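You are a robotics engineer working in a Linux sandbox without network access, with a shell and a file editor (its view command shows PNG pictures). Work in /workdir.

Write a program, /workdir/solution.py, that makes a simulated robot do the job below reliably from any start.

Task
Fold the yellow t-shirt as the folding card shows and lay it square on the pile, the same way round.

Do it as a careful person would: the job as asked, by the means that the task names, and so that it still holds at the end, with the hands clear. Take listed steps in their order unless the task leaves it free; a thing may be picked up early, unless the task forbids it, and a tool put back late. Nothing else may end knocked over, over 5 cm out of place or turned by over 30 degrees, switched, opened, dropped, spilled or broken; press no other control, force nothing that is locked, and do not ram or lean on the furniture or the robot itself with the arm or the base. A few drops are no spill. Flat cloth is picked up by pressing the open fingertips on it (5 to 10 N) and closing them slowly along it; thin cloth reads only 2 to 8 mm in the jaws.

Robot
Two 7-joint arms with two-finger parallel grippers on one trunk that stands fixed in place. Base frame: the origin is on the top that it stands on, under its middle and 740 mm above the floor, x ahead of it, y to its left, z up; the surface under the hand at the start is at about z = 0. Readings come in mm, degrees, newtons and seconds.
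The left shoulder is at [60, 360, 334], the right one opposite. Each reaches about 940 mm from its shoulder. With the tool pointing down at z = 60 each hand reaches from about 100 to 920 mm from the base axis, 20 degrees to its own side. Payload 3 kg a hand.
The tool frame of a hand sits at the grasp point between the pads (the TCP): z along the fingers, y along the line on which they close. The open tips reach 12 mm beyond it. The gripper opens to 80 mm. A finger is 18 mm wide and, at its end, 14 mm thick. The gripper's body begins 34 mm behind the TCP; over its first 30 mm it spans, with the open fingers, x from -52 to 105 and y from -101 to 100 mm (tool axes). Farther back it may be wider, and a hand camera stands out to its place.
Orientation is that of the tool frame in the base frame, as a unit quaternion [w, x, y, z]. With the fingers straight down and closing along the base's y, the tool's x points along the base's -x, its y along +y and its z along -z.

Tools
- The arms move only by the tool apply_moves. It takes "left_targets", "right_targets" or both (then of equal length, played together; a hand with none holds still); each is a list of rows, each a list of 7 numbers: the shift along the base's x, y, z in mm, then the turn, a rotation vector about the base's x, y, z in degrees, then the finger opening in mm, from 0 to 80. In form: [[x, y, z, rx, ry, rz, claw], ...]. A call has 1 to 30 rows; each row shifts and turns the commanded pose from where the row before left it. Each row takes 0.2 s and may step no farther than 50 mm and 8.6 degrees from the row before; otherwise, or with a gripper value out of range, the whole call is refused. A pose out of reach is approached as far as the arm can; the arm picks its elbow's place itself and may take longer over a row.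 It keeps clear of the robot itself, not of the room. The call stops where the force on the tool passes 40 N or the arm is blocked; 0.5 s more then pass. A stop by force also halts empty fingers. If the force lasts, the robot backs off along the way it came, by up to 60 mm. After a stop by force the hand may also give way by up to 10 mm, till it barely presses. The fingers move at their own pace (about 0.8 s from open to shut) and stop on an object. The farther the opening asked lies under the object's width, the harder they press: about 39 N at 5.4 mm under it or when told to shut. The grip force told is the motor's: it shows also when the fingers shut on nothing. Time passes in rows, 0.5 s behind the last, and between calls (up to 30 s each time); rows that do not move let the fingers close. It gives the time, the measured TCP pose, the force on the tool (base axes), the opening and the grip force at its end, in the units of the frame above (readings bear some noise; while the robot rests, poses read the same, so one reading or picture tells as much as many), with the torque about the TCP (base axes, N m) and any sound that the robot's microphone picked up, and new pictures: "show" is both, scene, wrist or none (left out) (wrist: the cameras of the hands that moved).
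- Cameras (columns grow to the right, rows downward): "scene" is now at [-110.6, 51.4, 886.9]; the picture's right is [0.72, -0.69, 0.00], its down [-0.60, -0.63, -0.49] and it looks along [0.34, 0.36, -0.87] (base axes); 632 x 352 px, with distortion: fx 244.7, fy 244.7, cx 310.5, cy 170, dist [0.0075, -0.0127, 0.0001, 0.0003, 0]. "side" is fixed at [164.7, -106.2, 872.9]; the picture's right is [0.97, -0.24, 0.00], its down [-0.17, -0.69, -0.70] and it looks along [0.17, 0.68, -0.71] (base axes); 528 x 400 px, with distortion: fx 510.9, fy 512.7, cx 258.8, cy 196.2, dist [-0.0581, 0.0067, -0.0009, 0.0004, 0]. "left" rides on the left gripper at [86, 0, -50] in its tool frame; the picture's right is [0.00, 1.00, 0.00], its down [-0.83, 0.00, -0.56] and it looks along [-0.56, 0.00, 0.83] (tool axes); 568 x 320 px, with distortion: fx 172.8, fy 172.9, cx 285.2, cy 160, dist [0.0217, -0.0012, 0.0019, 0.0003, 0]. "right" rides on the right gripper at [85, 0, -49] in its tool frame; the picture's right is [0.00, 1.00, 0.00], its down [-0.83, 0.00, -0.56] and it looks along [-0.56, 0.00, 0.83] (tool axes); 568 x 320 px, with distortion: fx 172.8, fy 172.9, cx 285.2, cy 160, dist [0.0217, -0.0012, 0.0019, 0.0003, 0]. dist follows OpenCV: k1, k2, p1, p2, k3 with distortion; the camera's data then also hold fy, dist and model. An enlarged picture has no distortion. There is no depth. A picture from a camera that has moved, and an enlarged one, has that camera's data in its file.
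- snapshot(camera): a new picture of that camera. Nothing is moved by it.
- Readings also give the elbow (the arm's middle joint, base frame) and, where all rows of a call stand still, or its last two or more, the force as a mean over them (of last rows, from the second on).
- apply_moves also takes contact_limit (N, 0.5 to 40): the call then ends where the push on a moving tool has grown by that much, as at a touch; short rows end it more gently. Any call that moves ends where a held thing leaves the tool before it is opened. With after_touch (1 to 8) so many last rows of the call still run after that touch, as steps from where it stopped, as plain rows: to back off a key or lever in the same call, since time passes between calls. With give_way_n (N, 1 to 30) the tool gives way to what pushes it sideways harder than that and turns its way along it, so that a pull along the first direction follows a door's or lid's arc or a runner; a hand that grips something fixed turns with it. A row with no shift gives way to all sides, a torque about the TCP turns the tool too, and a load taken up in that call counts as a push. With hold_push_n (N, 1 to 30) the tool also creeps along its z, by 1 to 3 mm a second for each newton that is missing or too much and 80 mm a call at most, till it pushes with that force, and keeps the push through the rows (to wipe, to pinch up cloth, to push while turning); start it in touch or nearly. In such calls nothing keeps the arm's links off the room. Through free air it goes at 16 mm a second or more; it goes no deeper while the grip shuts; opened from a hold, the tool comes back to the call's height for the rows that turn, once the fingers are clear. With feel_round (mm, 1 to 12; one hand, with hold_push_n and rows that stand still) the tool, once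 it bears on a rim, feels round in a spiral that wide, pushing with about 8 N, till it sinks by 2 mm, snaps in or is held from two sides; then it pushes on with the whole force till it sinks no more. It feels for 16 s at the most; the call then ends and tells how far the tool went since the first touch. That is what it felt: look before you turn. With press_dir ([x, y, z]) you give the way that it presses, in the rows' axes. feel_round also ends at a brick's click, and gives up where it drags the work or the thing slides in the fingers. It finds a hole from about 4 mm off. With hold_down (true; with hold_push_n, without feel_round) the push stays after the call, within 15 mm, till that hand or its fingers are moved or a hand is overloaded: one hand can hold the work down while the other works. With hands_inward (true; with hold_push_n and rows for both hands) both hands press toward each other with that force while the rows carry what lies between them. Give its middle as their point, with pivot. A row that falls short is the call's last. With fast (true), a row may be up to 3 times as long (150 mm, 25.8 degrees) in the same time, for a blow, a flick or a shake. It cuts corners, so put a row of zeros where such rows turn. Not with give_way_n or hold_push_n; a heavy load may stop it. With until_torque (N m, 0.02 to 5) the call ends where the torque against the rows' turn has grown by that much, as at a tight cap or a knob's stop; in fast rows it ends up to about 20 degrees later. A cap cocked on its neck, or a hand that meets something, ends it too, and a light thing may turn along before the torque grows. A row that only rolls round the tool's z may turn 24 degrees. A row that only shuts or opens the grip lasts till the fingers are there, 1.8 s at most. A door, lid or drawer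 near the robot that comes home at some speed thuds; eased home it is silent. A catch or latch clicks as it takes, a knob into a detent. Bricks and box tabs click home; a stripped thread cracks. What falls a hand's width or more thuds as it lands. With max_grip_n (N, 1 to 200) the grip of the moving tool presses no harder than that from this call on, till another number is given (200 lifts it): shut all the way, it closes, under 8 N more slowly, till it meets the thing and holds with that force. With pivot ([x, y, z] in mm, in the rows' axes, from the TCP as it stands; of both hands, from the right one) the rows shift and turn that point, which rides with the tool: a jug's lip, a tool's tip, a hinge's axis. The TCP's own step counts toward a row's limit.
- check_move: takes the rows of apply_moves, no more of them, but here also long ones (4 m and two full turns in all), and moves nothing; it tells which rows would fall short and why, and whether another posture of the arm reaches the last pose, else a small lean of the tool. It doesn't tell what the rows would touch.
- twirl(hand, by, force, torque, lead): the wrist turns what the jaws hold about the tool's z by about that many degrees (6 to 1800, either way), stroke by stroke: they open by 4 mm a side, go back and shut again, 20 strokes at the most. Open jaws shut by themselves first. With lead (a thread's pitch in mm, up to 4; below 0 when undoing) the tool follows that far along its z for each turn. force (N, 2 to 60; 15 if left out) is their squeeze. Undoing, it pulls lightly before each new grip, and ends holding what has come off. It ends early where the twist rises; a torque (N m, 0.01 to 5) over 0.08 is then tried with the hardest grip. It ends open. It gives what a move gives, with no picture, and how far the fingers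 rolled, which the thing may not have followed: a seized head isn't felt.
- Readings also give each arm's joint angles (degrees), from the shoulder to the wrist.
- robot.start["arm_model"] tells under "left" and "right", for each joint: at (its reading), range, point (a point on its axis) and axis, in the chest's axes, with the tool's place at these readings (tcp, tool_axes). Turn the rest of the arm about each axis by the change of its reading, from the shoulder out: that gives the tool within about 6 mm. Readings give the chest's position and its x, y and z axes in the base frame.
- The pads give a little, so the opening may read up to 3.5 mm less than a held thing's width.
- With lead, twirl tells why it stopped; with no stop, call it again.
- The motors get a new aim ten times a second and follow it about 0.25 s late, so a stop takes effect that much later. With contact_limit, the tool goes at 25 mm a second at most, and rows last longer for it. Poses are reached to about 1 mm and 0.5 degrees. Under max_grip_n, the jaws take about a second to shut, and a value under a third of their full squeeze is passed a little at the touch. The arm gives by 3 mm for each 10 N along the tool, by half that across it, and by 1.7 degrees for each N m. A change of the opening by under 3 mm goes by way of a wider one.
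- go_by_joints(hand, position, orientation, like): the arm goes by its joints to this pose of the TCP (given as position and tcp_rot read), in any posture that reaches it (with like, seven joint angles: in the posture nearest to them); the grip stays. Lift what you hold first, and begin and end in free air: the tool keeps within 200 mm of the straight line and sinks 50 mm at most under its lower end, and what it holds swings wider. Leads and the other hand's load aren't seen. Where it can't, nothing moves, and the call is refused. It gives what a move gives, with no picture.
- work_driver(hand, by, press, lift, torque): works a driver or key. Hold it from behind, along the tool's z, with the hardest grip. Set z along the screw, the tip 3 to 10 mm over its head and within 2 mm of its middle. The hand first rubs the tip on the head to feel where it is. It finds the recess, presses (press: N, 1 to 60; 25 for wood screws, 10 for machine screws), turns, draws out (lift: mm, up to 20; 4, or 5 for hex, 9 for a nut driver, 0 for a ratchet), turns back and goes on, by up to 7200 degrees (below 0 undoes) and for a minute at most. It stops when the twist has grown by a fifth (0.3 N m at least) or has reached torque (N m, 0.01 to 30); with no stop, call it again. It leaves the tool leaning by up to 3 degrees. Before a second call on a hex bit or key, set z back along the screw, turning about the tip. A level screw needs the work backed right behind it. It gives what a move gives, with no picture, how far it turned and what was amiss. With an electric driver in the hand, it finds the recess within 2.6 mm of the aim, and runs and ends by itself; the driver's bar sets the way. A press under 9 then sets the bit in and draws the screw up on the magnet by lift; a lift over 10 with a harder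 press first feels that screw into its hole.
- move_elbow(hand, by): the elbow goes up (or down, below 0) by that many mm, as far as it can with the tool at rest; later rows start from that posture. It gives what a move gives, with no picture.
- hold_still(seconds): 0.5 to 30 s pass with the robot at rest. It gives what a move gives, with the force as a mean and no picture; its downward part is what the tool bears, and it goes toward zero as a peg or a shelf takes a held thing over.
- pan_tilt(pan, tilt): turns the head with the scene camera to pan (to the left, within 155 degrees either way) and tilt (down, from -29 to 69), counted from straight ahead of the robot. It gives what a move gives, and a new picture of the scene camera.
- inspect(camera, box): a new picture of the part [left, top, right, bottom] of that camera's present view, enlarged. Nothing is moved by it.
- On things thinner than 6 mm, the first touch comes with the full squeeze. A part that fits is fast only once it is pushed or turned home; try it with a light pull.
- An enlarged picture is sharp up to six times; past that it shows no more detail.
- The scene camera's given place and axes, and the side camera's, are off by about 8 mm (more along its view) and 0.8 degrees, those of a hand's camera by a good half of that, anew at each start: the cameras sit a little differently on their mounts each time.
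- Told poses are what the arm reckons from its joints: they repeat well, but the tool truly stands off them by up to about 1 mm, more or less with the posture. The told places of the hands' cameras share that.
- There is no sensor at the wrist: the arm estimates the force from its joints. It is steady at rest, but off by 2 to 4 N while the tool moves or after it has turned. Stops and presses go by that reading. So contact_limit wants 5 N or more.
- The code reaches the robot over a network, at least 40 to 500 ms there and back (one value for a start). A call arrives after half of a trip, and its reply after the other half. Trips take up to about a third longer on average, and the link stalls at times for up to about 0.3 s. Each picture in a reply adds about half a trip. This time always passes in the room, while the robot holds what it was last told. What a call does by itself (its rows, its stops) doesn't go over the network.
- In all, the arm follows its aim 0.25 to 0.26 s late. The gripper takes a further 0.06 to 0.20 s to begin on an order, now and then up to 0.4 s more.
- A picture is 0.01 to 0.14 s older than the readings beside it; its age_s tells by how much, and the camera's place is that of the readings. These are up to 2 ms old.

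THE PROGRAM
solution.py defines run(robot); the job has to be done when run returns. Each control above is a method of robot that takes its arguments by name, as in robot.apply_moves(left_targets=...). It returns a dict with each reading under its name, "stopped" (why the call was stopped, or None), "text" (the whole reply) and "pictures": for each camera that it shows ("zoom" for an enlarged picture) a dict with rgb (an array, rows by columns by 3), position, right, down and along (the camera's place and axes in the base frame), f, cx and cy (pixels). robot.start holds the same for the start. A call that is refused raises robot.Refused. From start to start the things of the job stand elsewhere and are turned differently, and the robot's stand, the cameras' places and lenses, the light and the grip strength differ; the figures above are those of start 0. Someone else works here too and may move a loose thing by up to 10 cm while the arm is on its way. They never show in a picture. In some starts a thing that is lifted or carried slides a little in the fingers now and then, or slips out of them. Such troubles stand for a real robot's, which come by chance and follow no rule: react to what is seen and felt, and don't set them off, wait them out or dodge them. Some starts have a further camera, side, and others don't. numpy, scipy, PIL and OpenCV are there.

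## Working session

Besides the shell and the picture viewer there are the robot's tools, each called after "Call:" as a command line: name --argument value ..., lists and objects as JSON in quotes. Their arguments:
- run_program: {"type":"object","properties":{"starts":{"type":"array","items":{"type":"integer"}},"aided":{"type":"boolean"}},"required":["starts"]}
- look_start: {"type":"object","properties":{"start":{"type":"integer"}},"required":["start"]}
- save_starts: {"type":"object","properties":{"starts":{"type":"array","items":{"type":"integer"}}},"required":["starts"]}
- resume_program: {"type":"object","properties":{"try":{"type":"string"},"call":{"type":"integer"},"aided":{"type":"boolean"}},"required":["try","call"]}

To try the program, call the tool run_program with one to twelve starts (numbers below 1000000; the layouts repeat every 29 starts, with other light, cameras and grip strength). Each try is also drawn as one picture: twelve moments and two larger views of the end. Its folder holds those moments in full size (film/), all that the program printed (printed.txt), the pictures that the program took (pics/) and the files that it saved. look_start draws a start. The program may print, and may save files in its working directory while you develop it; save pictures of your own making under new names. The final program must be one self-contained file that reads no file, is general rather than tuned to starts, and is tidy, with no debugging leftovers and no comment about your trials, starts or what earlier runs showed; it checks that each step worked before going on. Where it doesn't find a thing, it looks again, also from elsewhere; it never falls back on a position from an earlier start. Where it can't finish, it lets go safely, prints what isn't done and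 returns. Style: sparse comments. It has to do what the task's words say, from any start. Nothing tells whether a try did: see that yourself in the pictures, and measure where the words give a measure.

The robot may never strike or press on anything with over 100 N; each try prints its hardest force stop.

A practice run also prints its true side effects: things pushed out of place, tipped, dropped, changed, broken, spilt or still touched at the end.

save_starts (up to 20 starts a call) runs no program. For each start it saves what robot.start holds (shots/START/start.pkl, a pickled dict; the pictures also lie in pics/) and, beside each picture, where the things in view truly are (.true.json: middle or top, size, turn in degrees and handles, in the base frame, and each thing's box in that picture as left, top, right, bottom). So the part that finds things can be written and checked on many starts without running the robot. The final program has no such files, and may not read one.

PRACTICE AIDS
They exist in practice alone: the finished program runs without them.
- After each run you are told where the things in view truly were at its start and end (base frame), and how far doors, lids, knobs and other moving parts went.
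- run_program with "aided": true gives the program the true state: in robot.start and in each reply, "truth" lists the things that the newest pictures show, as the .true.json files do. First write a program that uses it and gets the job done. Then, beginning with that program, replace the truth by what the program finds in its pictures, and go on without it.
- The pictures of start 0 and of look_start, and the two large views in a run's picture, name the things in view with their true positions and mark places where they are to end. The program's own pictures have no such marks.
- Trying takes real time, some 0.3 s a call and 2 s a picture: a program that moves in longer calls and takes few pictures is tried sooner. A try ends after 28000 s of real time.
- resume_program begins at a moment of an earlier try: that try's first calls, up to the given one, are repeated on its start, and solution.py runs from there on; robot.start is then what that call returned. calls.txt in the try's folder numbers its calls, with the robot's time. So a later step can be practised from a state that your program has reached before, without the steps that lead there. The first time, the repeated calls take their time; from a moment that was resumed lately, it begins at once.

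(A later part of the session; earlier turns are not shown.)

```bash
cd /workdir && wc -l final.py final_auto.py && cat final.py | sed -n 1,420p
```

```text
  911 final.py
  879 final_auto.py
 1790 total
"""Fold the yellow t-shirt as on the card and lay it on the pile.

The shirt is laid on its face, its sides and sleeves go in, its hem goes up to the collar, and it is turned over and
drawn on to the pile. Each step is planned from a picture and checked on the next. Units: mm, degrees, newtons.
"""
from contextlib import suppress

import cv2
import numpy as np
from scipy.ndimage import gaussian_filter, map_coordinates
from scipy.optimize import least_squares
from scipy.spatial.transform import Rotation

LEFT, RIGHT = HANDS = ('left', 'right')
SIDE = {LEFT: 1, RIGHT: -1}
SHOULDER = {h: np.array([60.0, 360.0 * SIDE[h], 334.0]) for h in HANDS}
TRUNK = np.array([-100.0, 0.0])
GIVE = .3  # mm that an arm gives for each newton along the tool


class Trouble(Exception):
    """A step did not work."""


class Stopped(Trouble):
    """The robot ended a move early."""


class OutOfReach(Trouble):
    """An arm fell short of its pose."""


class NoHold(Trouble):
    """The fingers missed the cloth or lost it."""


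# ---------------------------------------------------------------- geometry

def heading(angle):
    return np.array([np.cos(np.radians(angle)), np.sin(np.radians(angle))])


def bearing(v):
    return np.degrees(np.arctan2(v[1], v[0]))


def unit(v):
    return v / np.linalg.norm(v)


def nearest(angle, near, period):
    return angle + period * np.round((near - angle) / period)


def turn(vector):
    return Rotation.from_rotvec(vector, degrees=True).as_matrix()


class Frame:
    """Axes on the table: u from the hem to the collar, v to its left (side 1) or right (side -1)."""

    def __init__(self, origin, angle, side=1):
        self.origin, self.angle, self.side = np.array(origin, float), angle, side
        self.u, self.v = heading(angle), side * heading(angle + 90)

    def at(self, u, v):
        return self.origin + u * self.u + v * self.v

    def local(self, points):
        return (points - self.origin) @ self.u, (points - self.origin) @ self.v

    def moved(self, u, v, by=0.0):
        return Frame(self.at(u, v), self.angle + by, self.side)


def pose(xy, z, yaw, lean=(0, 0)):
    """Tool pose with the fingers down; they point towards `lean` by as many degrees as it is long."""
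    return np.array([xy[0], xy[1], z], float), turn([lean[1], -lean[0], 0]) @ turn([0, 0, yaw]) @ np.diag([-1.0, 1, -1])


def yaw_of(axes):
    return bearing(axes[:, 1]) - 90


def eased(hand, xy, z, yaw, lean=(0, 0), about=None):
    """The same, leaning just enough to keep the wrist within reach and clear of both shoulders.

    A pinch that closes along `about` leans as little as it can, and only so that both fingers stay level."""
    out, other = unit(xy - SHOULDER[hand][:2]), SHOULDER[hand] * [1, -1, 1]
    way = out if about is None else heading(nearest(bearing(about) + 90, bearing(out), 180))
    if about is None and np.linalg.norm(xy - SHOULDER[hand][:2]) < 470 and way[1] * SIDE[hand] < -.3:
        way = unit(np.array([way[0], -.3 * SIDE[hand]]))
    lean = np.array(lean, float)
    for _ in range(25):
        place, axes = pose(xy, z, yaw, lean)
        reach = place - 207 * axes[:, 2] - SHOULDER[hand]
        wrist = np.linalg.norm(reach + 88 * unit(np.cross(np.cross([0, 0, 1], reach), axes[:, 2])))
        if not (250 if about is None else 208) <= wrist <= 708:
            lean += 2 * way * np.sign(wrist - 470)
        elif about is None and np.linalg.norm(reach + SHOULDER[hand] - other) < 255:
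            lean += 2 * unit(other[:2] - xy)
        else:
            break
    return place, axes


def drawn_in(hand, goal):
    """For a pose of the stretched arm, a nearer and higher one from which it can swing without sweeping wide."""
    out = goal[0][:2] - SHOULDER[hand][:2]
    if np.linalg.norm(out) > 690:
        return eased(hand, SHOULDER[hand][:2] + 610 * unit(out), max(goal[0][2], 330), yaw_of(goal[1]))
    return None


def steps(start, legs, length, angle=8.0):
    """Cuts the legs ({hand: pose}) into rows that the hands play together."""
    rows, now = {h: [] for h in start}, dict(start)
    for leg in legs:
        moves = {h: np.r_[leg[h][0] - now[h][0],
                          Rotation.from_matrix(leg[h][1] @ now[h][1].T).as_rotvec(degrees=True)] for h in rows}
        sizes = [(np.linalg.norm(m[:3]) / length, np.linalg.norm(m[3:]) / angle) for m in moves.values()]
        n = max(1, int(np.ceil(np.max(sizes))))
        for h in rows:
            rows[h] += [moves[h] / n] * n
        now = leg
    return rows


# ---------------------------------------------------------------- arm model

LINKS = np.array([[0, 0, 0], [0, 0, 0], [0, 0, 316], [82.5, 0, 0], [-82.5, 0, 384], [0, 0, 0], [-88, 0, 107]])
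LOWEST, HIGHEST = np.array([[-164, -99, -164, 6, -164, -33, -209], [164, 99, 164, 176, 164, 179, 119]])


def chain(hand, joints):
    """Tool place, tool axes, joint places and joint axes."""
    place, axes, points, hinges = SHOULDER[hand], np.eye(3), [], []
    for i, angle in enumerate(np.radians(joints)):
        place = place + axes @ LINKS[i]
        sign = 1 if i % 2 else -SIDE[hand]
        c, s = np.cos(angle), sign * np.sin(angle)
        points.append(place)
        hinges.append(axes[:, 1] if i % 2 else sign * axes[:, 2])
        axes = axes @ ([[c, 0, s], [0, 1, 0], [-s, 0, c]] if i % 2 else [[c, -s, 0], [s, c, 0], [0, 0, 1]])
    return place + 100 * axes[:, 2], axes, np.array(points), np.array(hinges)


def follow(hand, joints, goal, rounds=2, free=np.ones(7)):
    """The least change of the joints that reaches the goal, which is how the arm itself moves."""
    for _ in range(rounds):
        place, axes, points, hinges = chain(hand, joints)
        error = np.r_[(goal[0] - place) / 300, Rotation.from_matrix(goal[1] @ axes.T).as_rotvec()]
        jacobian = np.vstack([np.cross(hinges, place - points).T / 300, hinges.T]) * free
        change = jacobian.T @ np.linalg.solve(jacobian @ jacobian.T + 1e-3 * np.eye(6), error)
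        joints = joints + np.degrees(change) / max(1, 2 * np.abs(change).max())
    return joints


def posture(hand, goal, swing=0.0):
    """Joints for a pose, with the third joint at `swing`."""
    azimuth = bearing(goal[0] - SHOULDER[hand])
    roll = nearest((yaw_of(goal[1]) - azimuth) * SIDE[hand], -45, 360)
    guess = np.array([-azimuth * SIDE[hand] - swing, 0, swing, 120, 0, 60, roll])
    return follow(hand, guess, goal, 14, np.array([1, 1, 0, 1, 1, 1, 1]))


def best_swing(hand, legs, widest):
    """Cost and swing that best keep the elbow off the trunk and inside `widest`, and the joints off their ends."""
    place, axes = legs[-1][hand]
    legs = [{hand: leg[hand]} for leg in legs]
    if len(legs) > 1:
        legs.append({hand: eased(hand, place[:2], max(place[2], 200), yaw_of(axes))})

    def cost(swing):
        goal, track = legs[0][hand], [posture(hand, legs[0][hand], swing)]
        for row in steps(legs[0], legs[1:], 45, 20)[hand]:
            goal = goal[0] + row[:3], turn(row[3:]) @ goal[1]
            track.append(follow(hand, track[-1], goal))
        track, elbows = np.array(track), np.array([chain(hand, joints)[2][3] for joints in track])
        faults = (elbows[:, 1] - widest,
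                  200 - np.linalg.norm(elbows[:, :2] - TRUNK, axis=1),
                  12 * (3 - np.minimum(track - LOWEST, HIGHEST - track)),
                  2 * np.minimum(np.abs(track[:, 2]) - 45, 4 * (track[:, 3] - 160)))
        return max(0, *map(np.max, faults)) + abs(swing) / 5 + np.ptp(track[:, 4]) / 10
    return min((cost(swing), swing) for swing in range(-60, 61, 15))


# ---------------------------------------------------------------- plans

class Pinch:
    """A place to pinch: `edge` lies on the rim of the cloth and `out` points away from the cloth there.

    The hand leans so that the outer finger gets under the rim while the inner one stands on the cloth."""

    def __init__(self, hand, edge, out, yaw, depth=34, spare=4, height=16, lean=3, push=8):
        self.hand, self.edge, self.out, self.depth, self.height, self.push = hand, edge, out, depth, height, push
        self.gap, self.lean, self.yaw = depth + spare, -lean * out, nearest(bearing(out) - 90, yaw, 180)

    @property
    def spot(self):
        return self.edge - self.depth * self.out

    def between(self, inward=0.0):
        return self.spot + self.out * self.gap / 2 * (1 - inward)

    def above(self, z, aside):
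        return eased(self.hand, self.between() + [0, aside * SIDE[self.hand]], z, self.yaw, self.lean)

    def down(self, inward=0.0):
        return eased(self.hand, self.between(inward), self.height, self.yaw, self.lean, about=self.out)


def approach(pinches):
    legs = [{p.hand: p.above(z, aside) for p in pinches} for z, aside in ((200, 40 * (len(pinches) - 1)), (65, 0))]
    return legs + [{p.hand: p.down(inward) for p in pinches} for inward in (0, 1)]


def flip_legs(shirt, lane, hem, sleeve):
    """Lifts one side of the shirt, lays the shirt down on its other face along `lane` and tucks that side back in."""
    (u0, u1), (v0, v1) = shirt.local(np.array([hem.spot, sleeve.spot]))
    span, rise = np.hypot(u1 - u0, v1 - v0) - 1, v1 - v0
    short = 214 - v1

    def leg(frame, places, lean=0):
        return {p.hand: eased(p.hand, frame.at(u, v), z, p.yaw + frame.angle - shirt.angle, lean * frame.v)
                for p, (u, v, z) in zip((hem, sleeve), places)}

    def hanging(share, v, z, lean, tilt):
        frame = Frame(shirt.at(200, 0) * (1 - share) + lane.at(200, 0) * share,
                      shirt.angle + share * (lane.angle - shirt.angle), shirt.side).moved(-200, 0)
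        drop = rise * (1 - tilt)
        return leg(frame, [(u1 - np.sqrt(span ** 2 - drop ** 2), v, z - drop), (u1, v, z)], lean)

    def tucking(va, za, vb, zb):
        length = min(u1 - u0, np.sqrt(span ** 2 - (va - vb) ** 2 - (za - zb) ** 2))
        return leg(lane.moved(u1, -105, 5 * lane.side), [(u0 - u1, va, za), (u0 - u1 + length, vb, zb)])

    return [hanging(.1, 160, 115, 0, .35), hanging(.45, 135, 260, 10, .7), hanging(.85, 195, 375, 25, .7),
            hanging(1, 270, 425, 30, .55), hanging(1, 220, 410, 30, .4), hanging(1, 80, 335 - short, 23, .4),
            hanging(1, -105, 175 - short, 11, .4), tucking(0, 57, 0, 165 - short),
            tucking(35, 50, 60 - short / 2, 105 - short / 2), tucking(73, 26, 115 - short, 32)]


def fold_legs(pinches, goals, heights, leans):
    """Carries each pinch in a low arch to its goal, with the fingers trailing."""
    legs = []
    for s in (.1, .25, .4, .5, .6, .75, .88, 1):
        legs.append({})
        for p, goal, height, lean in zip(pinches, goals, heights, leans):
            way = goal - p.spot
            z = 18 + (height - 18) * s + .7 * np.linalg.norm(way) * min(s, 1 - s)
            trailing = -unit(way) * lean * np.clip((s - .15) / .6, 0, 1)
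            legs[-1][p.hand] = eased(p.hand, p.spot + s * way, z, p.yaw, trailing)
    return legs


def arch_legs(pinches, ways, arch):
    """Carries two pinches side by side through stations of (distance along their ways, height, trailing lean)."""
    legs = []
    for i, (far, z, lean) in enumerate(arch):
        legs.append({})
        for p, way in zip(pinches, ways):
            apart = SIDE[p.hand] * heading(nearest(bearing(way) + 90, 90, 180)) * min(7, 3 * i + 1)
            legs[-1][p.hand] = eased(p.hand, p.spot + far * way, z, p.yaw, -lean * unit(way) - apart)
    return legs


def hem_legs(pinches, goals, back, slack):
    """Draws the shirt `back` along the table by its hem, and carries the hem over to the goals."""
    far = np.mean([np.linalg.norm(goal - p.spot) for p, goal in zip(pinches, goals)])
    room = np.interp(back, [70, 100], [1, .3])
    if back:
        arch = [(back, 40, 0), ((back - slack) / 2, 65, 0), (16 - slack, 110, 0), (70 - slack, 122, 2)]
    else:
        arch = [(12, 55, 0), (70, 115, 2)]
    arch += [(.47 * far, .5 * far, 5), (far - 100, 125, 9), (far - 50, 88, 13), (far, 50, 15),
             (far + 30 + 15 * room, 45, 15)]
    return arch_legs(pinches, [(goal - p.spot) / far for p, goal in zip(pinches, goals)],
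                     [(along - back, z, lean * room) for along, z, lean in arch])


def turning_legs(pinches, way, hanging):
    """Lifts the open end till the packet stands on its fold, and lays it down on its other face."""
    far = hanging + 45
    arch = [(0, 60, 0), (0, 130, 0), (5, hanging + 20, 0), (55, hanging + 5, 3), (.55 * far, .8 * hanging, 8),
            (far - 50, 85, 12), (far, 46, 15), (far + 85, 35, 15)]
    return arch_legs(pinches, [way] * 2, arch)


def sliding_legs(start, goal, by, yaw, bend):
    """The cloth lags the hand by a few degrees. A long piece also bends, which turning too far and back undoes."""
    lag = np.clip(.75 * by, -4.5, 4.5)
    pressed = [pose(start + s * (goal - start), 24, yaw + s * (by + lag + bend * by)) for s in np.linspace(0, 1, 7)]
    if abs(bend * by) > 5:
        pressed.append(pose(goal, 24, yaw + by - lag))
    return [{LEFT: station} for station in [eased(LEFT, start, 200, yaw), pose(start, 70, yaw)] + pressed]


def flipping_lane(shirt):
    """Where the shirt is turned over: about where it lies, but within the reach of both arms."""
    x, y = shirt.at(230, 0)
    if y > 370:
        return Frame([x - 18, y + 10], 87, shirt.side).moved(-225, 0)
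    if shirt.side > 0:
        return Frame([x + 32, y + 5], 3, shirt.side).moved(-225, 0)
    levels = [0, 100, 200, 300]
    middle = [x + np.interp(y, levels, [28, 46, 40, 46]), y + np.interp(y, levels, [10, -10, -25, -45])]
    return Frame(middle, 2, shirt.side).moved(-225, 0)


def folding_place(home, more):
    """A place for the hem at which both hands get down beside their bases, and how far from them they are there."""
    y = min(home[1] - 15, max(home[1] - 75, 122), 372)
    room = np.interp(y, [125, 225], [286, 294]) + more
    x = 46 + np.sqrt(max(room ** 2 - (abs(y) - 285) ** 2, 200 ** 2))
    over = np.clip(x - home[0] + 96 - more, 0, 30)
    return Frame([x - over, y + 1.7 * over], -over / 3), room


def beyond_reach(xy):
    """How much nearer along x a place must be for the upright right hand."""
    return xy[0] - SHOULDER[RIGHT][0] - np.sqrt(max(798 ** 2 - (xy[1] - SHOULDER[RIGHT][1]) ** 2, 0))


def pulling_way(pile):
    """The direction in which the bundle is drawn on to the pile: from the front right, clear of the left base."""
    base = SHOULDER[LEFT][:2]
    for angle in np.arange(np.clip(pile.angle + 140, 0, np.interp(pile.origin[0], [270, 420], [132, 112])), 90, -2):
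        if np.linalg.norm(pile.origin + 85 * heading(angle) - base) > 225 or pile.origin[1] > base[1]:
            return heading(angle)
    return heading(90)


def rim_along(frame, size, way):
    """Distance from the middle of a box to its rim in that direction."""
    return np.min(size / 2 / np.maximum(np.abs([way @ frame.u, way @ frame.v]), 1e-6))


def leading_pinch(bundle, size, angle):
    """Pinch through all layers at the rim that leads, `angle` from the collar's direction."""
    angle -= np.interp(angle, [118, 130], [11, 7])
    way = heading(bundle.angle + angle)
    corner = np.clip((angle - 112) / 25, 0, 1)
    out = heading(bundle.angle + 90 + corner * (angle - 90))
    depth = 48 + 2 * corner
    spot = bundle.origin + way * (rim_along(bundle, size, way) - depth / (way @ out))
    return Pinch(LEFT, spot + depth * out, out, bundle.angle, depth, spare=8, height=22, lean=9, push=12)


def drawing_legs(bundle, pile, size, pinch, way):
    """Draws the bundle over the edge of the pile, with its leading part lifted."""
    goal = pile.at(*bundle.local(pinch.spot)) + (1 + 14 * way @ pile.u) * pile.u + 11 * pile.v
    yaw = pinch.yaw + nearest(pile.angle - bundle.angle, 0, 360)
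    rim = pile.origin - way * rim_along(pile, size, way)

    def station(xy, z):
        """A hand that has to lean swings and twists the cloth under it, which is made up for."""
        lean = np.zeros(2)
        for _ in range(3):
            place, axes = eased(LEFT, xy - .55 * lean, z, yaw - .7 * (lean @ pile.u + 6))
            lean = np.degrees(axes[:2, 2])
        return {LEFT: (place, axes)}

    return [{LEFT: eased(LEFT, pinch.spot + 10 * way, 70, pinch.yaw)}, station(rim + 10 * way, 130),
            station(goal - 115 * way, 145), station(goal - 40 * way, 110), station(goal, 72)]


# ---------------------------------------------------------------- moving

class Arms:
    def __init__(self, robot):
        self.robot, self.now = robot, robot.start
        self.gap = dict.fromkeys(HANDS, 80.0)
        self.widest = 375.0

    def pose(self, hand):
        axes = Rotation.from_quat(np.roll(self.now[hand + '_tcp_rot'], -1)).as_matrix()
        return np.array(self.now[hand + '_position'], float), axes

    def holds(self, hand):
        return 1.3 < self.now[hand + '_finger_gap'] < 20

    def heed(self, reply):
        self.now = reply
        if reply['stopped']:
            raise Stopped(reply['stopped'])

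    def play(self, rows, **options):
        for first in range(0, len(next(iter(rows.values()))), 30):
            targets = {h + '_targets': np.array(rows[h][first:first + 30], float).tolist() for h in rows}
            self.heed(self.robot.apply_moves(**targets, **options))
            if 'short by' in self.now['text']:
                break

    def distances(self, legs):
        return [max(np.linalg.norm(leg[h][0] - self.pose(h)[0]) for h in leg) for leg in legs]

    def move(self, legs, length=45.0, within=15):
        """Goes through the legs, leaving out one at which an arm falls short."""
        for _ in range(3):
            rows = steps({h: self.pose(h) for h in legs[0]}, legs, length)
            self.play({h: [[*row, self.gap[h]] for row in rows[h]] for h in rows})
            left = self.distances(legs)
            if left[-1] < within:
                return
            legs = legs[np.argmin(left) + 1:] or legs[-1:]
        raise OutOfReach('a pose is out of reach')

    def carry(self, legs, length):
        """Moves with cloth in the fingers. If one hand loses it, the other lays it back."""
        start = {h: self.pose(h) for h in legs[0]}
        try:
            self.move(legs, length)
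        finally:
            if not all(map(self.holds, start)):
                done = np.argmin(self.distances(legs))
                if any(map(self.holds, start)):
                    self.move(legs[:done][::-1] + [start], length)
                raise NoHold('the cloth slipped out of the fingers')
```

```bash
cd /workdir && sed -n 420,1000p final.py
```

```text
    def grip(self, hands, gap, rows=2, **options):
        self.gap.update(dict.fromkeys(hands, gap))
        self.play({h: [[0] * 6 + [gap]] * rows for h in hands}, **options)

    def shift(self, hands, by, length=45.0):
        self.move([{h: (self.pose(h)[0] + by, self.pose(h)[1]) for h in hands}], length)

    def rise(self, hands, z=200, away=(0, 0)):
        """Up and upright, moving `away` and a little apart once the fingers are clear."""
        legs = [{}, {}]
        for h in hands:
            place, axes = self.pose(h)
            if place[2] < z - 10:
                aside = np.add(away, [0, 35 * SIDE[h] * (len(hands) - 1)])
                for leg, share, height in zip(legs, (.3, 1), (max(place[2], .6 * z), z)):
                    leg[h] = eased(h, place[:2] + share * aside, height, yaw_of(axes))
        try:
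            if legs[0]:
                self.move(legs, within=z / 2.5)
        except OutOfReach:
            for h in legs[1]:
                self.travel(h, legs[1:])

    def release(self):
        """Opens both hands and lifts them clear, whatever has gone before."""
        for move, *amounts in ((self.grip, 80, 4), (self.shift, [0, 0, 50]), (self.rise, 260)):
            with suppress(Trouble, self.robot.Refused):
                move(HANDS, *amounts)

    def travel(self, hand, legs, swing=None):
        """Goes to the first of the legs, in a posture that suits them all."""
        goal, swing = legs[0][hand], best_swing(hand, legs, self.widest)[1] if swing is None else swing
        if drawn_in(hand, self.pose(hand)):
            self.move([{hand: drawn_in(hand, self.pose(hand))}], within=60)
        end = drawn_in(hand, goal) or goal
        for stations in ([end], [eased(hand, end[0][:2] + [40, 60 * SIDE[hand]], 380, yaw_of(end[1])), end]):
            with suppress(self.robot.Refused):
                for place, axes in stations:
                    self.heed(self.robot.go_by_joints(
                        hand=hand, position=place.tolist(), like=posture(hand, (place, axes), swing).tolist(),
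                        orientation=np.roll(Rotation.from_matrix(axes).as_quat(), 1).tolist()))
                break
        if self.distances([{hand: goal}])[0] > 10:
            self.move([{hand: end}, {hand: goal}], within=50)

    def park_right(self):
        place = pose([400, -430], 400, 0)
        if np.linalg.norm(self.pose(RIGHT)[0] - place[0]) > 30:
            self.travel(RIGHT, [{RIGHT: place}])

    def look(self, xy, yaw=0):
        """A picture from straight above the place."""
        self.rise(HANDS)
        self.park_right()
        if self.gap[LEFT] < 60:
            self.grip([LEFT], 80)
        xy = np.array([np.clip(xy[0], 245, 480), xy[1]])
        self.travel(LEFT, [{LEFT: eased(LEFT, xy + 57 * heading(yaw), 400, yaw, -25 * heading(yaw))}])
        height, width = self.robot.start['pictures'][LEFT]['rgb'].shape[:2]
        box = [int(share * size) for share, size in zip((.27, .08, .73, .78), (width, height) * 2)]
        reply = self.robot.inspect(camera=LEFT, box=box)
        return reply['pictures']['zoom']

    def press(self, aim, push):
        """Lowers the open fingertips from the heights last aimed at, till the arms give as they should under `push`."""
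        for _ in range(6):
            lack = {h: np.clip(GIVE * push[h] + aim[h] - self.pose(h)[0][2], 0, 5) for h in aim}
            if max(lack.values()) < .5:
                break
            aim = {h: aim[h] - lack[h] for h in aim}
            self.play({h: [[0, 0, -lack[h] / 2, 0, 0, 0, self.gap[h]]] * 2 for h in aim})

    def shut(self, pinches):
        """Shuts the fingers along the cloth, the inner one staying where it is, and lifts them a little."""
        self.gap.update({p.hand: 0 for p in pinches})
        for _ in range(3):
            gaps = [self.now[p.hand + '_finger_gap'] for p in pinches]
            n = int(max(gaps) / 13) + 1
            rows = {p.hand: [[*(-p.out * gap / 2 / n), 0, 0, 0, 0, gap * left / n] for left in range(n)[::-1]]
                    + [[0] * 7, [0, 0, 8, 0, 0, 0, 0]] for p, gap in zip(pinches, gaps)}
            with suppress(Stopped):
                return self.play(rows)

    def pinch(self, pinches):
        """Presses the open fingertips on the cloth and shuts them; a hand that comes up empty tries a wider bite."""
        for _ in range(3):
            self.gap.update({p.hand: p.gap for p in pinches})
            try:
                self.move(approach(pinches)[1:3])
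            except OutOfReach:
                raise NoHold('an arm does not get down to the cloth') from None
            with suppress(Stopped):
                self.press({p.hand: p.height for p in pinches}, {p.hand: p.push for p in pinches})
            self.shut(pinches)
            pinches = [p for p in pinches if not self.holds(p.hand)]
            if not pinches:
                return
            self.play({p.hand: [[*(p.out * p.gap / 4), 0, 0, 0, 0, p.gap * part] for part in (.5, 1)] for p in pinches})
            for p in pinches:
                p.depth, p.gap, p.push = p.depth + 3, min(p.gap + 7, 80), p.push + 2
        raise NoHold('the fingers get no hold of the cloth')


# ---------------------------------------------------------------- seeing

def channels(picture):
    """Red, green and blue, scaled so that the table, which fills most of the picture, is grey."""
    rgb = picture['rgb'] + 1.0
    return np.moveaxis(rgb / np.median(rgb / rgb[..., 1:2], axis=(0, 1)), -1, 0).astype(np.float32)


def yellow(r, g, b):
    return (r > 1.35 * b + 10) & (g > .62 * r) & (g > 1.25 * b) & (r > 36)


def red(r, g, b):
    return (r > 1.5 * g + 5) & (r > 1.15 * b) & (g < 1.25 * b + 5) & (r > 32)


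class Camera:
    """The camera that took a picture, corrected by `error`: a shift and a turn in its own axes."""

    def __init__(self, picture, error):
        axes = np.transpose([picture[a] for a in ('right', 'down', 'along')])
        self.place, self.axes = picture['position'] + axes @ error[:3], axes @ turn(error[3:])
        self.f, self.centre = picture['f'], np.array([picture['cx'], picture['cy']])

    def pixels(self, points):
        rays = (points - self.place) @ self.axes
        return self.centre + self.f * rays[..., :2] / np.maximum(rays[..., 2:], 1e-3)

    def points(self, pixels, z):
        rays = np.c_[(pixels - self.centre) / self.f, np.ones(len(pixels))] @ self.axes.T
        return self.place + rays * (z - self.place[2]) / rays[:, 2:]


def largest(mask):
    """The outline of the largest blob of a mask, and that blob filled."""
    for cleaning in (cv2.MORPH_OPEN, cv2.MORPH_CLOSE):
        mask = cv2.morphologyEx(mask.astype(np.uint8), cleaning, np.ones((3, 3)))
    outlines = cv2.findContours(mask, cv2.RETR_EXTERNAL, cv2.CHAIN_APPROX_NONE)[0]
    outline = max(outlines, key=cv2.contourArea, default=np.zeros((1, 1, 2), np.int32))
    return outline[:, 0], cv2.drawContours(np.zeros_like(mask), [outline], -1, 1, -1)


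def mount_error(pictures):
    """How the camera sits on the hand, from pictures of the spread shirt: its outline must be the same in all."""
    outlines, masks = zip(*[largest(yellow(*channels(p))) for p in pictures])
    outlines = [o[np.all((o > 3) & (o < np.array(m.shape[::-1]) - 4), axis=1)][::3] for o, m in zip(outlines, masks)]
    inside, outside = (cv2.distanceTransform(mask, cv2.DIST_L2, 5) for mask in (masks[0], 1 - masks[0]))
    distance = gaussian_filter(inside - outside, 1.5)
    usual = np.array([4, 4, 5, .4, .4, .4])

    def misfit(x):
        points = np.vstack([Camera(p, x * usual).points(o, 3) for p, o in zip(pictures[1:], outlines[1:])])
        pixels = Camera(pictures[0], x * usual).pixels(points)
        return np.r_[map_coordinates(distance, pixels.T[::-1], order=1, output=float, mode='nearest') - .6, 2 * x]
    fit = least_squares(misfit, least_squares(misfit, np.zeros(6), loss='soft_l1').x, loss='cauchy')
    return fit.x * usual if np.median(np.abs(fit.fun)) < 1 and np.abs(fit.x).max() < 5 else np.zeros(6)


def patch(picture, error, colour, z, cell=1.5):
    """The largest patch of that colour, seen on a level plane at height z, as a grid of points."""
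    xs, ys = np.meshgrid(np.arange(60, 860, cell), np.arange(-600, 1050, cell), indexing='ij')
    pixels = Camera(picture, error).pixels(np.stack([xs, ys, np.full_like(xs, z)], -1))
    pixels = np.clip(pixels, -9, 9999).astype(np.float32)
    mask = largest(colour(*[cv2.remap(c, pixels, None, cv2.INTER_LINEAR) for c in channels(picture)]))[1] > 0
    return Patch(np.stack([xs[mask], ys[mask]], 1), cell)


def glimpse(pictures, colour, z, otherwise):
    """Roughly where wide pictures show that colour."""
    best = max((patch(picture, np.zeros(6), colour, z, 4) for picture in pictures), key=lambda found: found.area)
    return best.middle if best.area > 8e3 else otherwise


class Patch:
    def __init__(self, points, cell):
        self.points, self.area = points, len(points) * cell ** 2

    @property
    def middle(self):
        return self.points.mean(0)

    def rim(self, frame, places, across=True):
        """Lowest and highest v at each u of `places`, or lowest and highest u at each v."""
        along, other = frame.local(self.points)[::1 if across else -1]
        bands = [other[np.abs(along - place) < 5] for place in places]
        if min(map(len, bands)) == 0:
            raise Trouble('the shirt has not the shape that it should have')
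        return np.array([np.percentile(band, [.3, 99.7]) for band in bands]).T

    def bounds(self, frame):
        return np.percentile(frame.local(self.points), [.2, 99.8], axis=1).T

    def squared(self, angle, side=1, spread=20):
        """A frame about its middle, turned from `angle` so that the box around the patch is smallest."""
        frames = [Frame(self.middle, angle + by, side) for by in np.arange(-spread, spread + 1)]
        boxes = [np.diff(np.percentile(f.local(self.points[::7]), [1.5, 98.5], axis=1), axis=0) for f in frames]
        return frames[np.argmin([box.prod() for box in boxes])]

    def aligned(self, frame, first, last, weights):
        """The frame turned along the side edges (weighted low v, high v), between two shares of the length."""
        for _ in range(2):
            places = np.interp(np.linspace(first, last, 14), [0, 1], self.bounds(frame)[0])
            line = np.dot(weights, self.rim(frame, places))
            i, j = np.triu_indices(len(places), 4)
            slope = np.median((line[j] - line[i]) / (places[j] - places[i]))
            frame = frame.moved(0, 0, frame.side * np.degrees(np.arctan(slope)))
        return frame


def spread_frame(cloth):
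    """Frame of the spread shirt, from the middle of its hem; v points to the side that the arms can lift best."""
    def hem_length(frame):
        u = frame.local(cloth.points)[0]
        return np.sum(u < np.percentile(u, .05) + 10)
    side = 1 if cloth.middle[1] < -50 else -1
    frame = max((Frame(cloth.middle, angle, side) for angle in range(-40, 41, 2)), key=hem_length)
    frame = cloth.aligned(frame, .06, .45, (.5, .5))
    start = cloth.bounds(frame)[0, 0]
    return frame.moved(start, cloth.rim(frame, start + np.arange(30, 200, 20)).mean())


def half_frame(cloth, lane):
    """Frame of the shirt with one side folded in, from the hem's end of that fold."""
    frame = cloth.aligned(lane, .09, .82, (1, 0))
    start = cloth.bounds(frame)[0, 0]
    return frame.moved(start, np.median(cloth.rim(frame, start + np.arange(40, 380, 20))[0]))


def box_frame(cloth, angle):
    """Frame about the middle of a folded shirt, and its length and width."""
    frame = cloth.aligned(cloth.squared(angle), .12, .8, (.5, .5))
    (start, end), _ = cloth.bounds(frame)
    low, high = np.median(cloth.rim(frame, np.linspace(start + 25, end - 45, 9)), axis=1)
    return frame.moved((start + end) / 2, (low + high) / 2), np.array([end - start, high - low])


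def pile_frame(pile):
    """Frame of the top shirt of the pile, with u towards the end where the shoulders slope away from the collar."""
    def filled(frame):
        u = frame.local(pile.points)[0]
        return np.sum(u > u.max() - 20)
    square = pile.squared(0, spread=45)
    return box_frame(pile, min((square.moved(0, 0, by) for by in (0, 90, 180, -90)), key=filled).angle)


# ---------------------------------------------------------------- the job

def expect(what, found, wanted, within):
    if np.any(np.abs(np.subtract(found, wanted)) > within):
        raise Trouble(f'{what}: {np.round(found)} mm, where {np.round(wanted)} were expected')


class Job:
    def __init__(self, robot):
        self.robot, self.arms = robot, Arms(robot)
        self.error, self.setbacks = np.zeros(6), 0
        self.picture = self.cloth = self.frame = self.home = self.length = self.pile = self.size = None

    def sightings(self, colour, z, guess):
        """Places worth a look: the guess, then what the wide views show from here and from elsewhere."""
        yield guess
        for y in (100, 300, -150, 100):
            pictures = [self.robot.snapshot(camera=name)['pictures'][name] for name in self.robot.start['pictures']]
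            yield glimpse(pictures, colour, z, np.array([400.0, y]))

    def find(self, colour, z, area, guess):
        """The patch of that colour, seen from right above."""
        for place in self.sightings(colour, z, guess):
            for _ in range(3):
                self.picture = self.arms.look([place[0], min(place[1], self.pile.origin[1] + 40 if self.pile else 900)])
                found = patch(self.picture, self.error, colour, z)
                if found.area < area / 4:
                    break
                if np.linalg.norm(found.middle - place) < 60 and found.area > area:
                    return found
                place = found.middle
        raise Trouble('the shirt is not to be seen' if colour is yellow else 'the pile is not to be seen')

    def see_shirt(self, guess, z):
        self.cloth = self.find(yellow, z, 15e3, guess)

    def see_folded(self, guess, z):
        """Finds the folded shirt near the frame `guess` and gives its length and width."""
        self.see_shirt(guess.origin, z)
        self.frame, size = box_frame(self.cloth, guess.angle)
        return size

    def see_pile(self, guess):
        self.pile, self.size = pile_frame(self.find(red, 35, 25e3, guess))
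        self.arms.widest = max(375, self.pile.origin[1] + 60)

    def take(self, pinches, legs, swings=None):
        for p in sorted(pinches, key=lambda p: p.hand):
            self.arms.travel(p.hand, approach(pinches) + legs, (swings or {}).get(p.hand))
        self.arms.pinch(pinches)

    def let_go(self, gap, way):
        self.arms.grip(HANDS, gap)
        self.arms.shift(HANDS, way, 25)
        self.arms.rise(HANDS, away=(30, 0))

    def carry_over(self, pinches, legs, away, swings=None):
        """The fingers open before the last leg and brush the edge flat."""
        self.take(pinches, legs, swings)
        self.arms.carry(legs[:-1], 22)
        self.arms.grip(HANDS, 36)
        self.arms.move(legs[-1:], 14, 90)
        self.arms.gap.update(dict.fromkeys(HANDS, 50))
        self.arms.rise(HANDS, away=away)

    def slide(self, goal, period=90, bend=0):
        """Turns and shifts the folded shirt with the open fingertips pressed on its middle."""
        start = self.frame
        least = nearest(goal.angle - start.angle, 0, 360)
        azimuth = bearing((start.origin + goal.origin) / 2 - SHOULDER[LEFT][:2])
        plans = [sliding_legs(start.origin, goal.origin, by, yaw, bend)
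                 for by in (least, least - np.copysign(360, least)) if abs(by) < 215
                 for yaw in nearest(start.angle, azimuth - 45 - by / 2, period) + np.array([0, -period, period])]
        legs = min(plans, key=lambda plan: best_swing(LEFT, plan, self.arms.widest)[0])
        self.arms.travel(LEFT, legs)
        with suppress(Stopped):
            self.arms.move(legs[1:3])
            self.arms.press({LEFT: legs[2][LEFT][0][2]}, {LEFT: 8})
        with suppress(Stopped):
            self.arms.play({LEFT: [[*row, 80] for row in steps(legs[2], legs[3:], 14)[LEFT]]}, hold_push_n=9)
        self.arms.shift([LEFT], [0, 0, 50])
        return self.see_folded(goal, 15)

    def corners(self, frame, end, shift=0, **manner):
        """Pinches at the corners of the hem (end 0) or of the shoulders (end 1), moved to the right by `shift`."""
        way = frame.u * (2 * end - 1)
        sides = self.cloth.rim(frame, [self.cloth.bounds(frame)[0, end] - (2 * end - 1) * 45])[:, 0]
        places = sides.mean() - shift + max(np.ptp(sides) / 2 - 21, 72) * np.array([1, -1])
        rims = self.cloth.rim(frame, places, across=False)[end]
        return [Pinch(h, frame.at(u, v), way, frame.angle - 90 * SIDE[h], **manner)
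                for h, u, v in zip(HANDS, rims, places)]

    def survey(self):
        pictures = self.robot.start['pictures'].values()
        self.arms.rise(HANDS, 370)
        self.see_shirt(glimpse(pictures, yellow, 2, np.array([430.0, 100])), 3)
        first, middle = self.picture, self.cloth.middle
        self.error = mount_error([first, self.arms.look(middle + [20, -40], -180), self.arms.look(middle + [-40, 140])])
        self.cloth = patch(first, self.error, yellow, 3)
        self.home = spread_frame(self.cloth).at(230, 0)
        self.see_pile(glimpse(pictures, red, 35, middle + [-130, 350]))

    def flip(self):
        shirt = spread_frame(self.cloth)
        (_, self.length), (other, span) = self.cloth.bounds(shirt)
        expect('the two sleeves reach out by', [span, -other], (span - other) / 2, 20)
        lane = flipping_lane(shirt)
        near, far = HANDS[::shirt.side]
        across = abs(lane.angle) > 45
        up = 25 if across else np.interp(np.linalg.norm(shirt.at(18, 150) - SHOULDER[near][:2]), [265, 285], [30, 18])
        side, = self.cloth.rim(shirt, [up + 10])[1]
        top, = self.cloth.rim(shirt, [.79 * span], across=False)[1]
        hem = Pinch(near, shirt.at(up, side), shirt.v, 180 * across, lean=0, push=5)
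        sleeve = Pinch(far, shirt.at(top, .79 * span), unit(shirt.u + .85 * shirt.v), 0)
        legs = flip_legs(shirt, lane, hem, sleeve)
        self.take([hem, sleeve], legs)
        self.arms.carry(legs[:4], 35)
        self.arms.carry(legs[4:], 25)
        self.let_go(50, [*(5 * lane.v), 70])
        self.see_shirt(lane.at(225, 0), 4)
        self.frame = half_frame(self.cloth, lane)
        size = self.cloth.bounds(self.frame)[:, 1]
        expect('the shirt with one side in measures', size, [self.length, span + self.size[1] / 2], 45)

    def fold_side(self):
        frame = half_frame(self.cloth, self.frame)
        u, v = frame.local(self.cloth.points)
        side, tip = self.cloth.rim(frame, [25])[1, 0], np.percentile(v[u > 270], 99.8)
        collar = np.percentile(v[u > u.max() - 14], [0, 100]).mean()
        near, far = HANDS[::frame.side]
        corner = frame.at(np.percentile(u[np.abs(v - side + 20) < 20], .3) + 18, side)
        pinches = [Pinch(near, corner, frame.v, frame.angle + 180 * (abs(frame.angle) > 45), 32, lean=0, push=5),
                   Pinch(far, frame.at(u[(u > 270) & (v > tip - 10)].mean(), tip), frame.v, frame.angle, 36)]
        creases = self.size[1] + 3, np.clip(2 * collar, self.size[1] + 7, self.size[1] + 16)
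        goals = [p.spot - 2 * (frame.local(p.spot)[1] - crease) * frame.v for p, crease in zip(pinches, creases)]
        legs = fold_legs(pinches, goals, (45, 55), (30, 40))
        self.take(pinches, legs, {far: 40} if abs(frame.angle) < 45 else None)
        self.arms.carry(legs, 25)
        self.let_go(70, [*(-20 * frame.v), 50])
        size = self.see_folded(frame.moved(225, 90), 10)
        expect('the shirt with both sides in measures', size, [self.length - 10, self.size[1] + 10], [45, 30])

    def fold_hem(self):
        self.frame, (length, _) = box_frame(self.cloth, self.frame.angle)
        goal, needed = folding_place(self.home, 14 * self.setbacks)
        goal = goal.moved(length / 2, 0)
        for _ in range(2):
            room = min(np.linalg.norm(self.frame.at(14 - length / 2, 75 * SIDE[h]) - SHOULDER[h][:2]) for h in HANDS)
            if abs(self.frame.angle) < 20 and room > needed - 12:
                break
            length, _ = self.slide(goal, period=180, bend=.2)
        strip = self.frame
        lower, upper = self.cloth.aligned(strip, .03, .45, (.5, .5)), self.cloth.aligned(strip, .5, .92, (.5, .5))
        pinches = self.corners(lower, 0, spare=6, lean=2, push=6)
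        # The hem keeps inside the left edge, since it lags that way when the bundle is drawn on to the pile.
        hem, chest = (np.diff(self.cloth.rim(frame, [u]), axis=0).item() for frame, u in ((lower, 30 - length / 2), (upper, length / 2 - 75)))
        aside = np.clip(12 + (hem - chest) / 2, 4, 13)
        start, end = (np.mean([p.edge for p in corners], axis=0) for corners in (pinches, self.corners(upper, 1)))
        back = min(100, max(strip.at(length / 2, 0)[0] - self.home[0] - 255, 2 * beyond_reach(end - 75 * upper.u - 85 * upper.v)))
        back *= back > 30
        # Drawing the shirt back also straightens it about its middle.
        straight = Frame(start, bearing(self.cloth.middle - start))
        straight = straight.moved(np.linalg.norm(end - start), 0)
        top = Frame(end + back / 100 * (straight.origin - end), upper.angle + back / 100 * (straight.angle - upper.angle))
        goals = [top.at(-75, SIDE[h] * np.linalg.norm(pinches[0].spot - pinches[1].spot) / 2 - aside) for h in HANDS]
        self.carry_over(pinches, hem_legs(pinches, goals, back, .7 * (self.length - 12 - length)), -30 * strip.u, {LEFT: -60} if back else None)
        size = self.see_folded(top.moved(-110 - back, 0), 18)
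        expect('the shirt with its hem up measures', size, self.size + [20, 10], [45, 30])

    def turn_over(self):
        self.frame, (length, _) = box_frame(self.cloth, self.frame.angle)
        first, last = self.frame.at(length / 2 - 40, -75), self.frame.at(length / 2 - 355, -75)
        if beyond_reach(first) > 15 or np.linalg.norm(last - SHOULDER[LEFT][:2]) < 180:
            place = np.minimum(self.frame.origin, [np.inf, 357])
            length, _ = self.slide(Frame(place + [12 - beyond_reach(place + [length / 2 - 40, -75]), 0], 0))
        packet = self.frame
        pinches = self.corners(packet, 1, 6, depth=np.clip(length - 160, 62, 71), spare=8, height=22, lean=5, push=10)
        hanging = length / 2 + np.mean([packet.local(p.spot)[0] for p in pinches])
        self.carry_over(pinches, turning_legs(pinches, -packet.u, hanging), 60 * packet.u)
        size = self.see_folded(packet.moved(-100, 0, 180), 18)
        expect('the turned shirt measures', size, self.size + [5, 10], [45, 30])

    def stack(self):
        self.frame, size = box_frame(self.cloth, self.frame.angle)
        self.see_pile(self.pile.origin)
        pile, way = self.pile, pulling_way(self.pile)
        ready = Frame(pile.origin - way * (2 * rim_along(pile, self.size, way) + 122), pile.angle)
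        for _ in range(3):
            if abs(nearest(self.frame.angle - ready.angle, 0, 360)) < 5 and np.linalg.norm(self.frame.origin - ready.origin) < 30:
                break
            size = self.slide(ready)
        pinch = leading_pinch(self.frame, size, bearing(way) - pile.angle)
        legs = drawing_legs(self.frame, pile, self.size, pinch, way)
        self.take([pinch], legs)
        self.arms.carry(legs, 18)
        place, axes = self.arms.pose(LEFT)
        self.arms.move([{LEFT: (np.r_[place[:2], 64], axes)}], 10)
        self.arms.gap[LEFT] = 50
        self.arms.play({LEFT: [[*(pinch.out * 6), 0, 0, 0, 0, gap] for gap in (22, 36, 50)] + [[0] * 6 + [50]] * 2})
        self.arms.shift([LEFT], [0, 0, 40], 25)
        self.arms.rise([LEFT], away=(100, -60))
        self.smooth(place[:2], bearing(pinch.out))
        size = self.see_folded(pile, 58)
        expect("the edges stand off the pile's by", self.cloth.bounds(pile) * [-1, 1] - self.size[:, None] / 2, 0, 25)

    def smooth(self, xy, angle):
        """Presses the fingertips on the top of the pile and spreads them across `angle`."""
        z, gap = (63, 30)
        plans = [[{LEFT: eased(LEFT, xy + [50, -40], 200, yaw)}, {LEFT: eased(LEFT, xy, 115, yaw)},
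                  {LEFT: eased(LEFT, xy, z, yaw, about=heading(angle + 90))}] for yaw in (angle, angle + 180)]
        legs = min(plans, key=lambda plan: best_swing(LEFT, plan, self.arms.widest)[0])
        self.arms.travel(LEFT, legs)
        self.arms.grip([LEFT], gap)
        self.arms.move(legs[1:], 20)
        self.arms.gap[LEFT] = 80
        self.arms.play({LEFT: [[0] * 6 + [g] for g in np.linspace(gap, 80, 6)[1:]]})
        self.arms.move(legs[1::-1])

    def attempt(self, step):
        """Tries a step again, after a new look, as long as a lost hold leaves the shirt as it was."""
        for self.setbacks in range(3):
            try:
                return step()
            except NoHold:
                before = self.cloth
                self.arms.release()
                self.see_shirt(before.middle, 10)
                if self.setbacks == 2 or abs(self.cloth.area / before.area - 1) > .12:
                    raise


def run(robot):
    job = Job(robot)
    steps_left = [(job.survey, 'find the shirt and the pile'), (job.flip, 'turn it face down and fold one side in'),
                  (job.fold_side, 'fold the other side in'), (job.fold_hem, 'fold the hem up'),
                  (job.turn_over, 'turn it over'), (job.stack, 'lay it square on the pile')]
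    try:
        while steps_left:
            job.attempt(steps_left[0][0])
            steps_left.pop(0)
    except (Trouble, robot.Refused) as trouble:
        job.arms.release()
        print(f'Not done: {"; ".join(name for _, name in steps_left)} ({trouble})')
```

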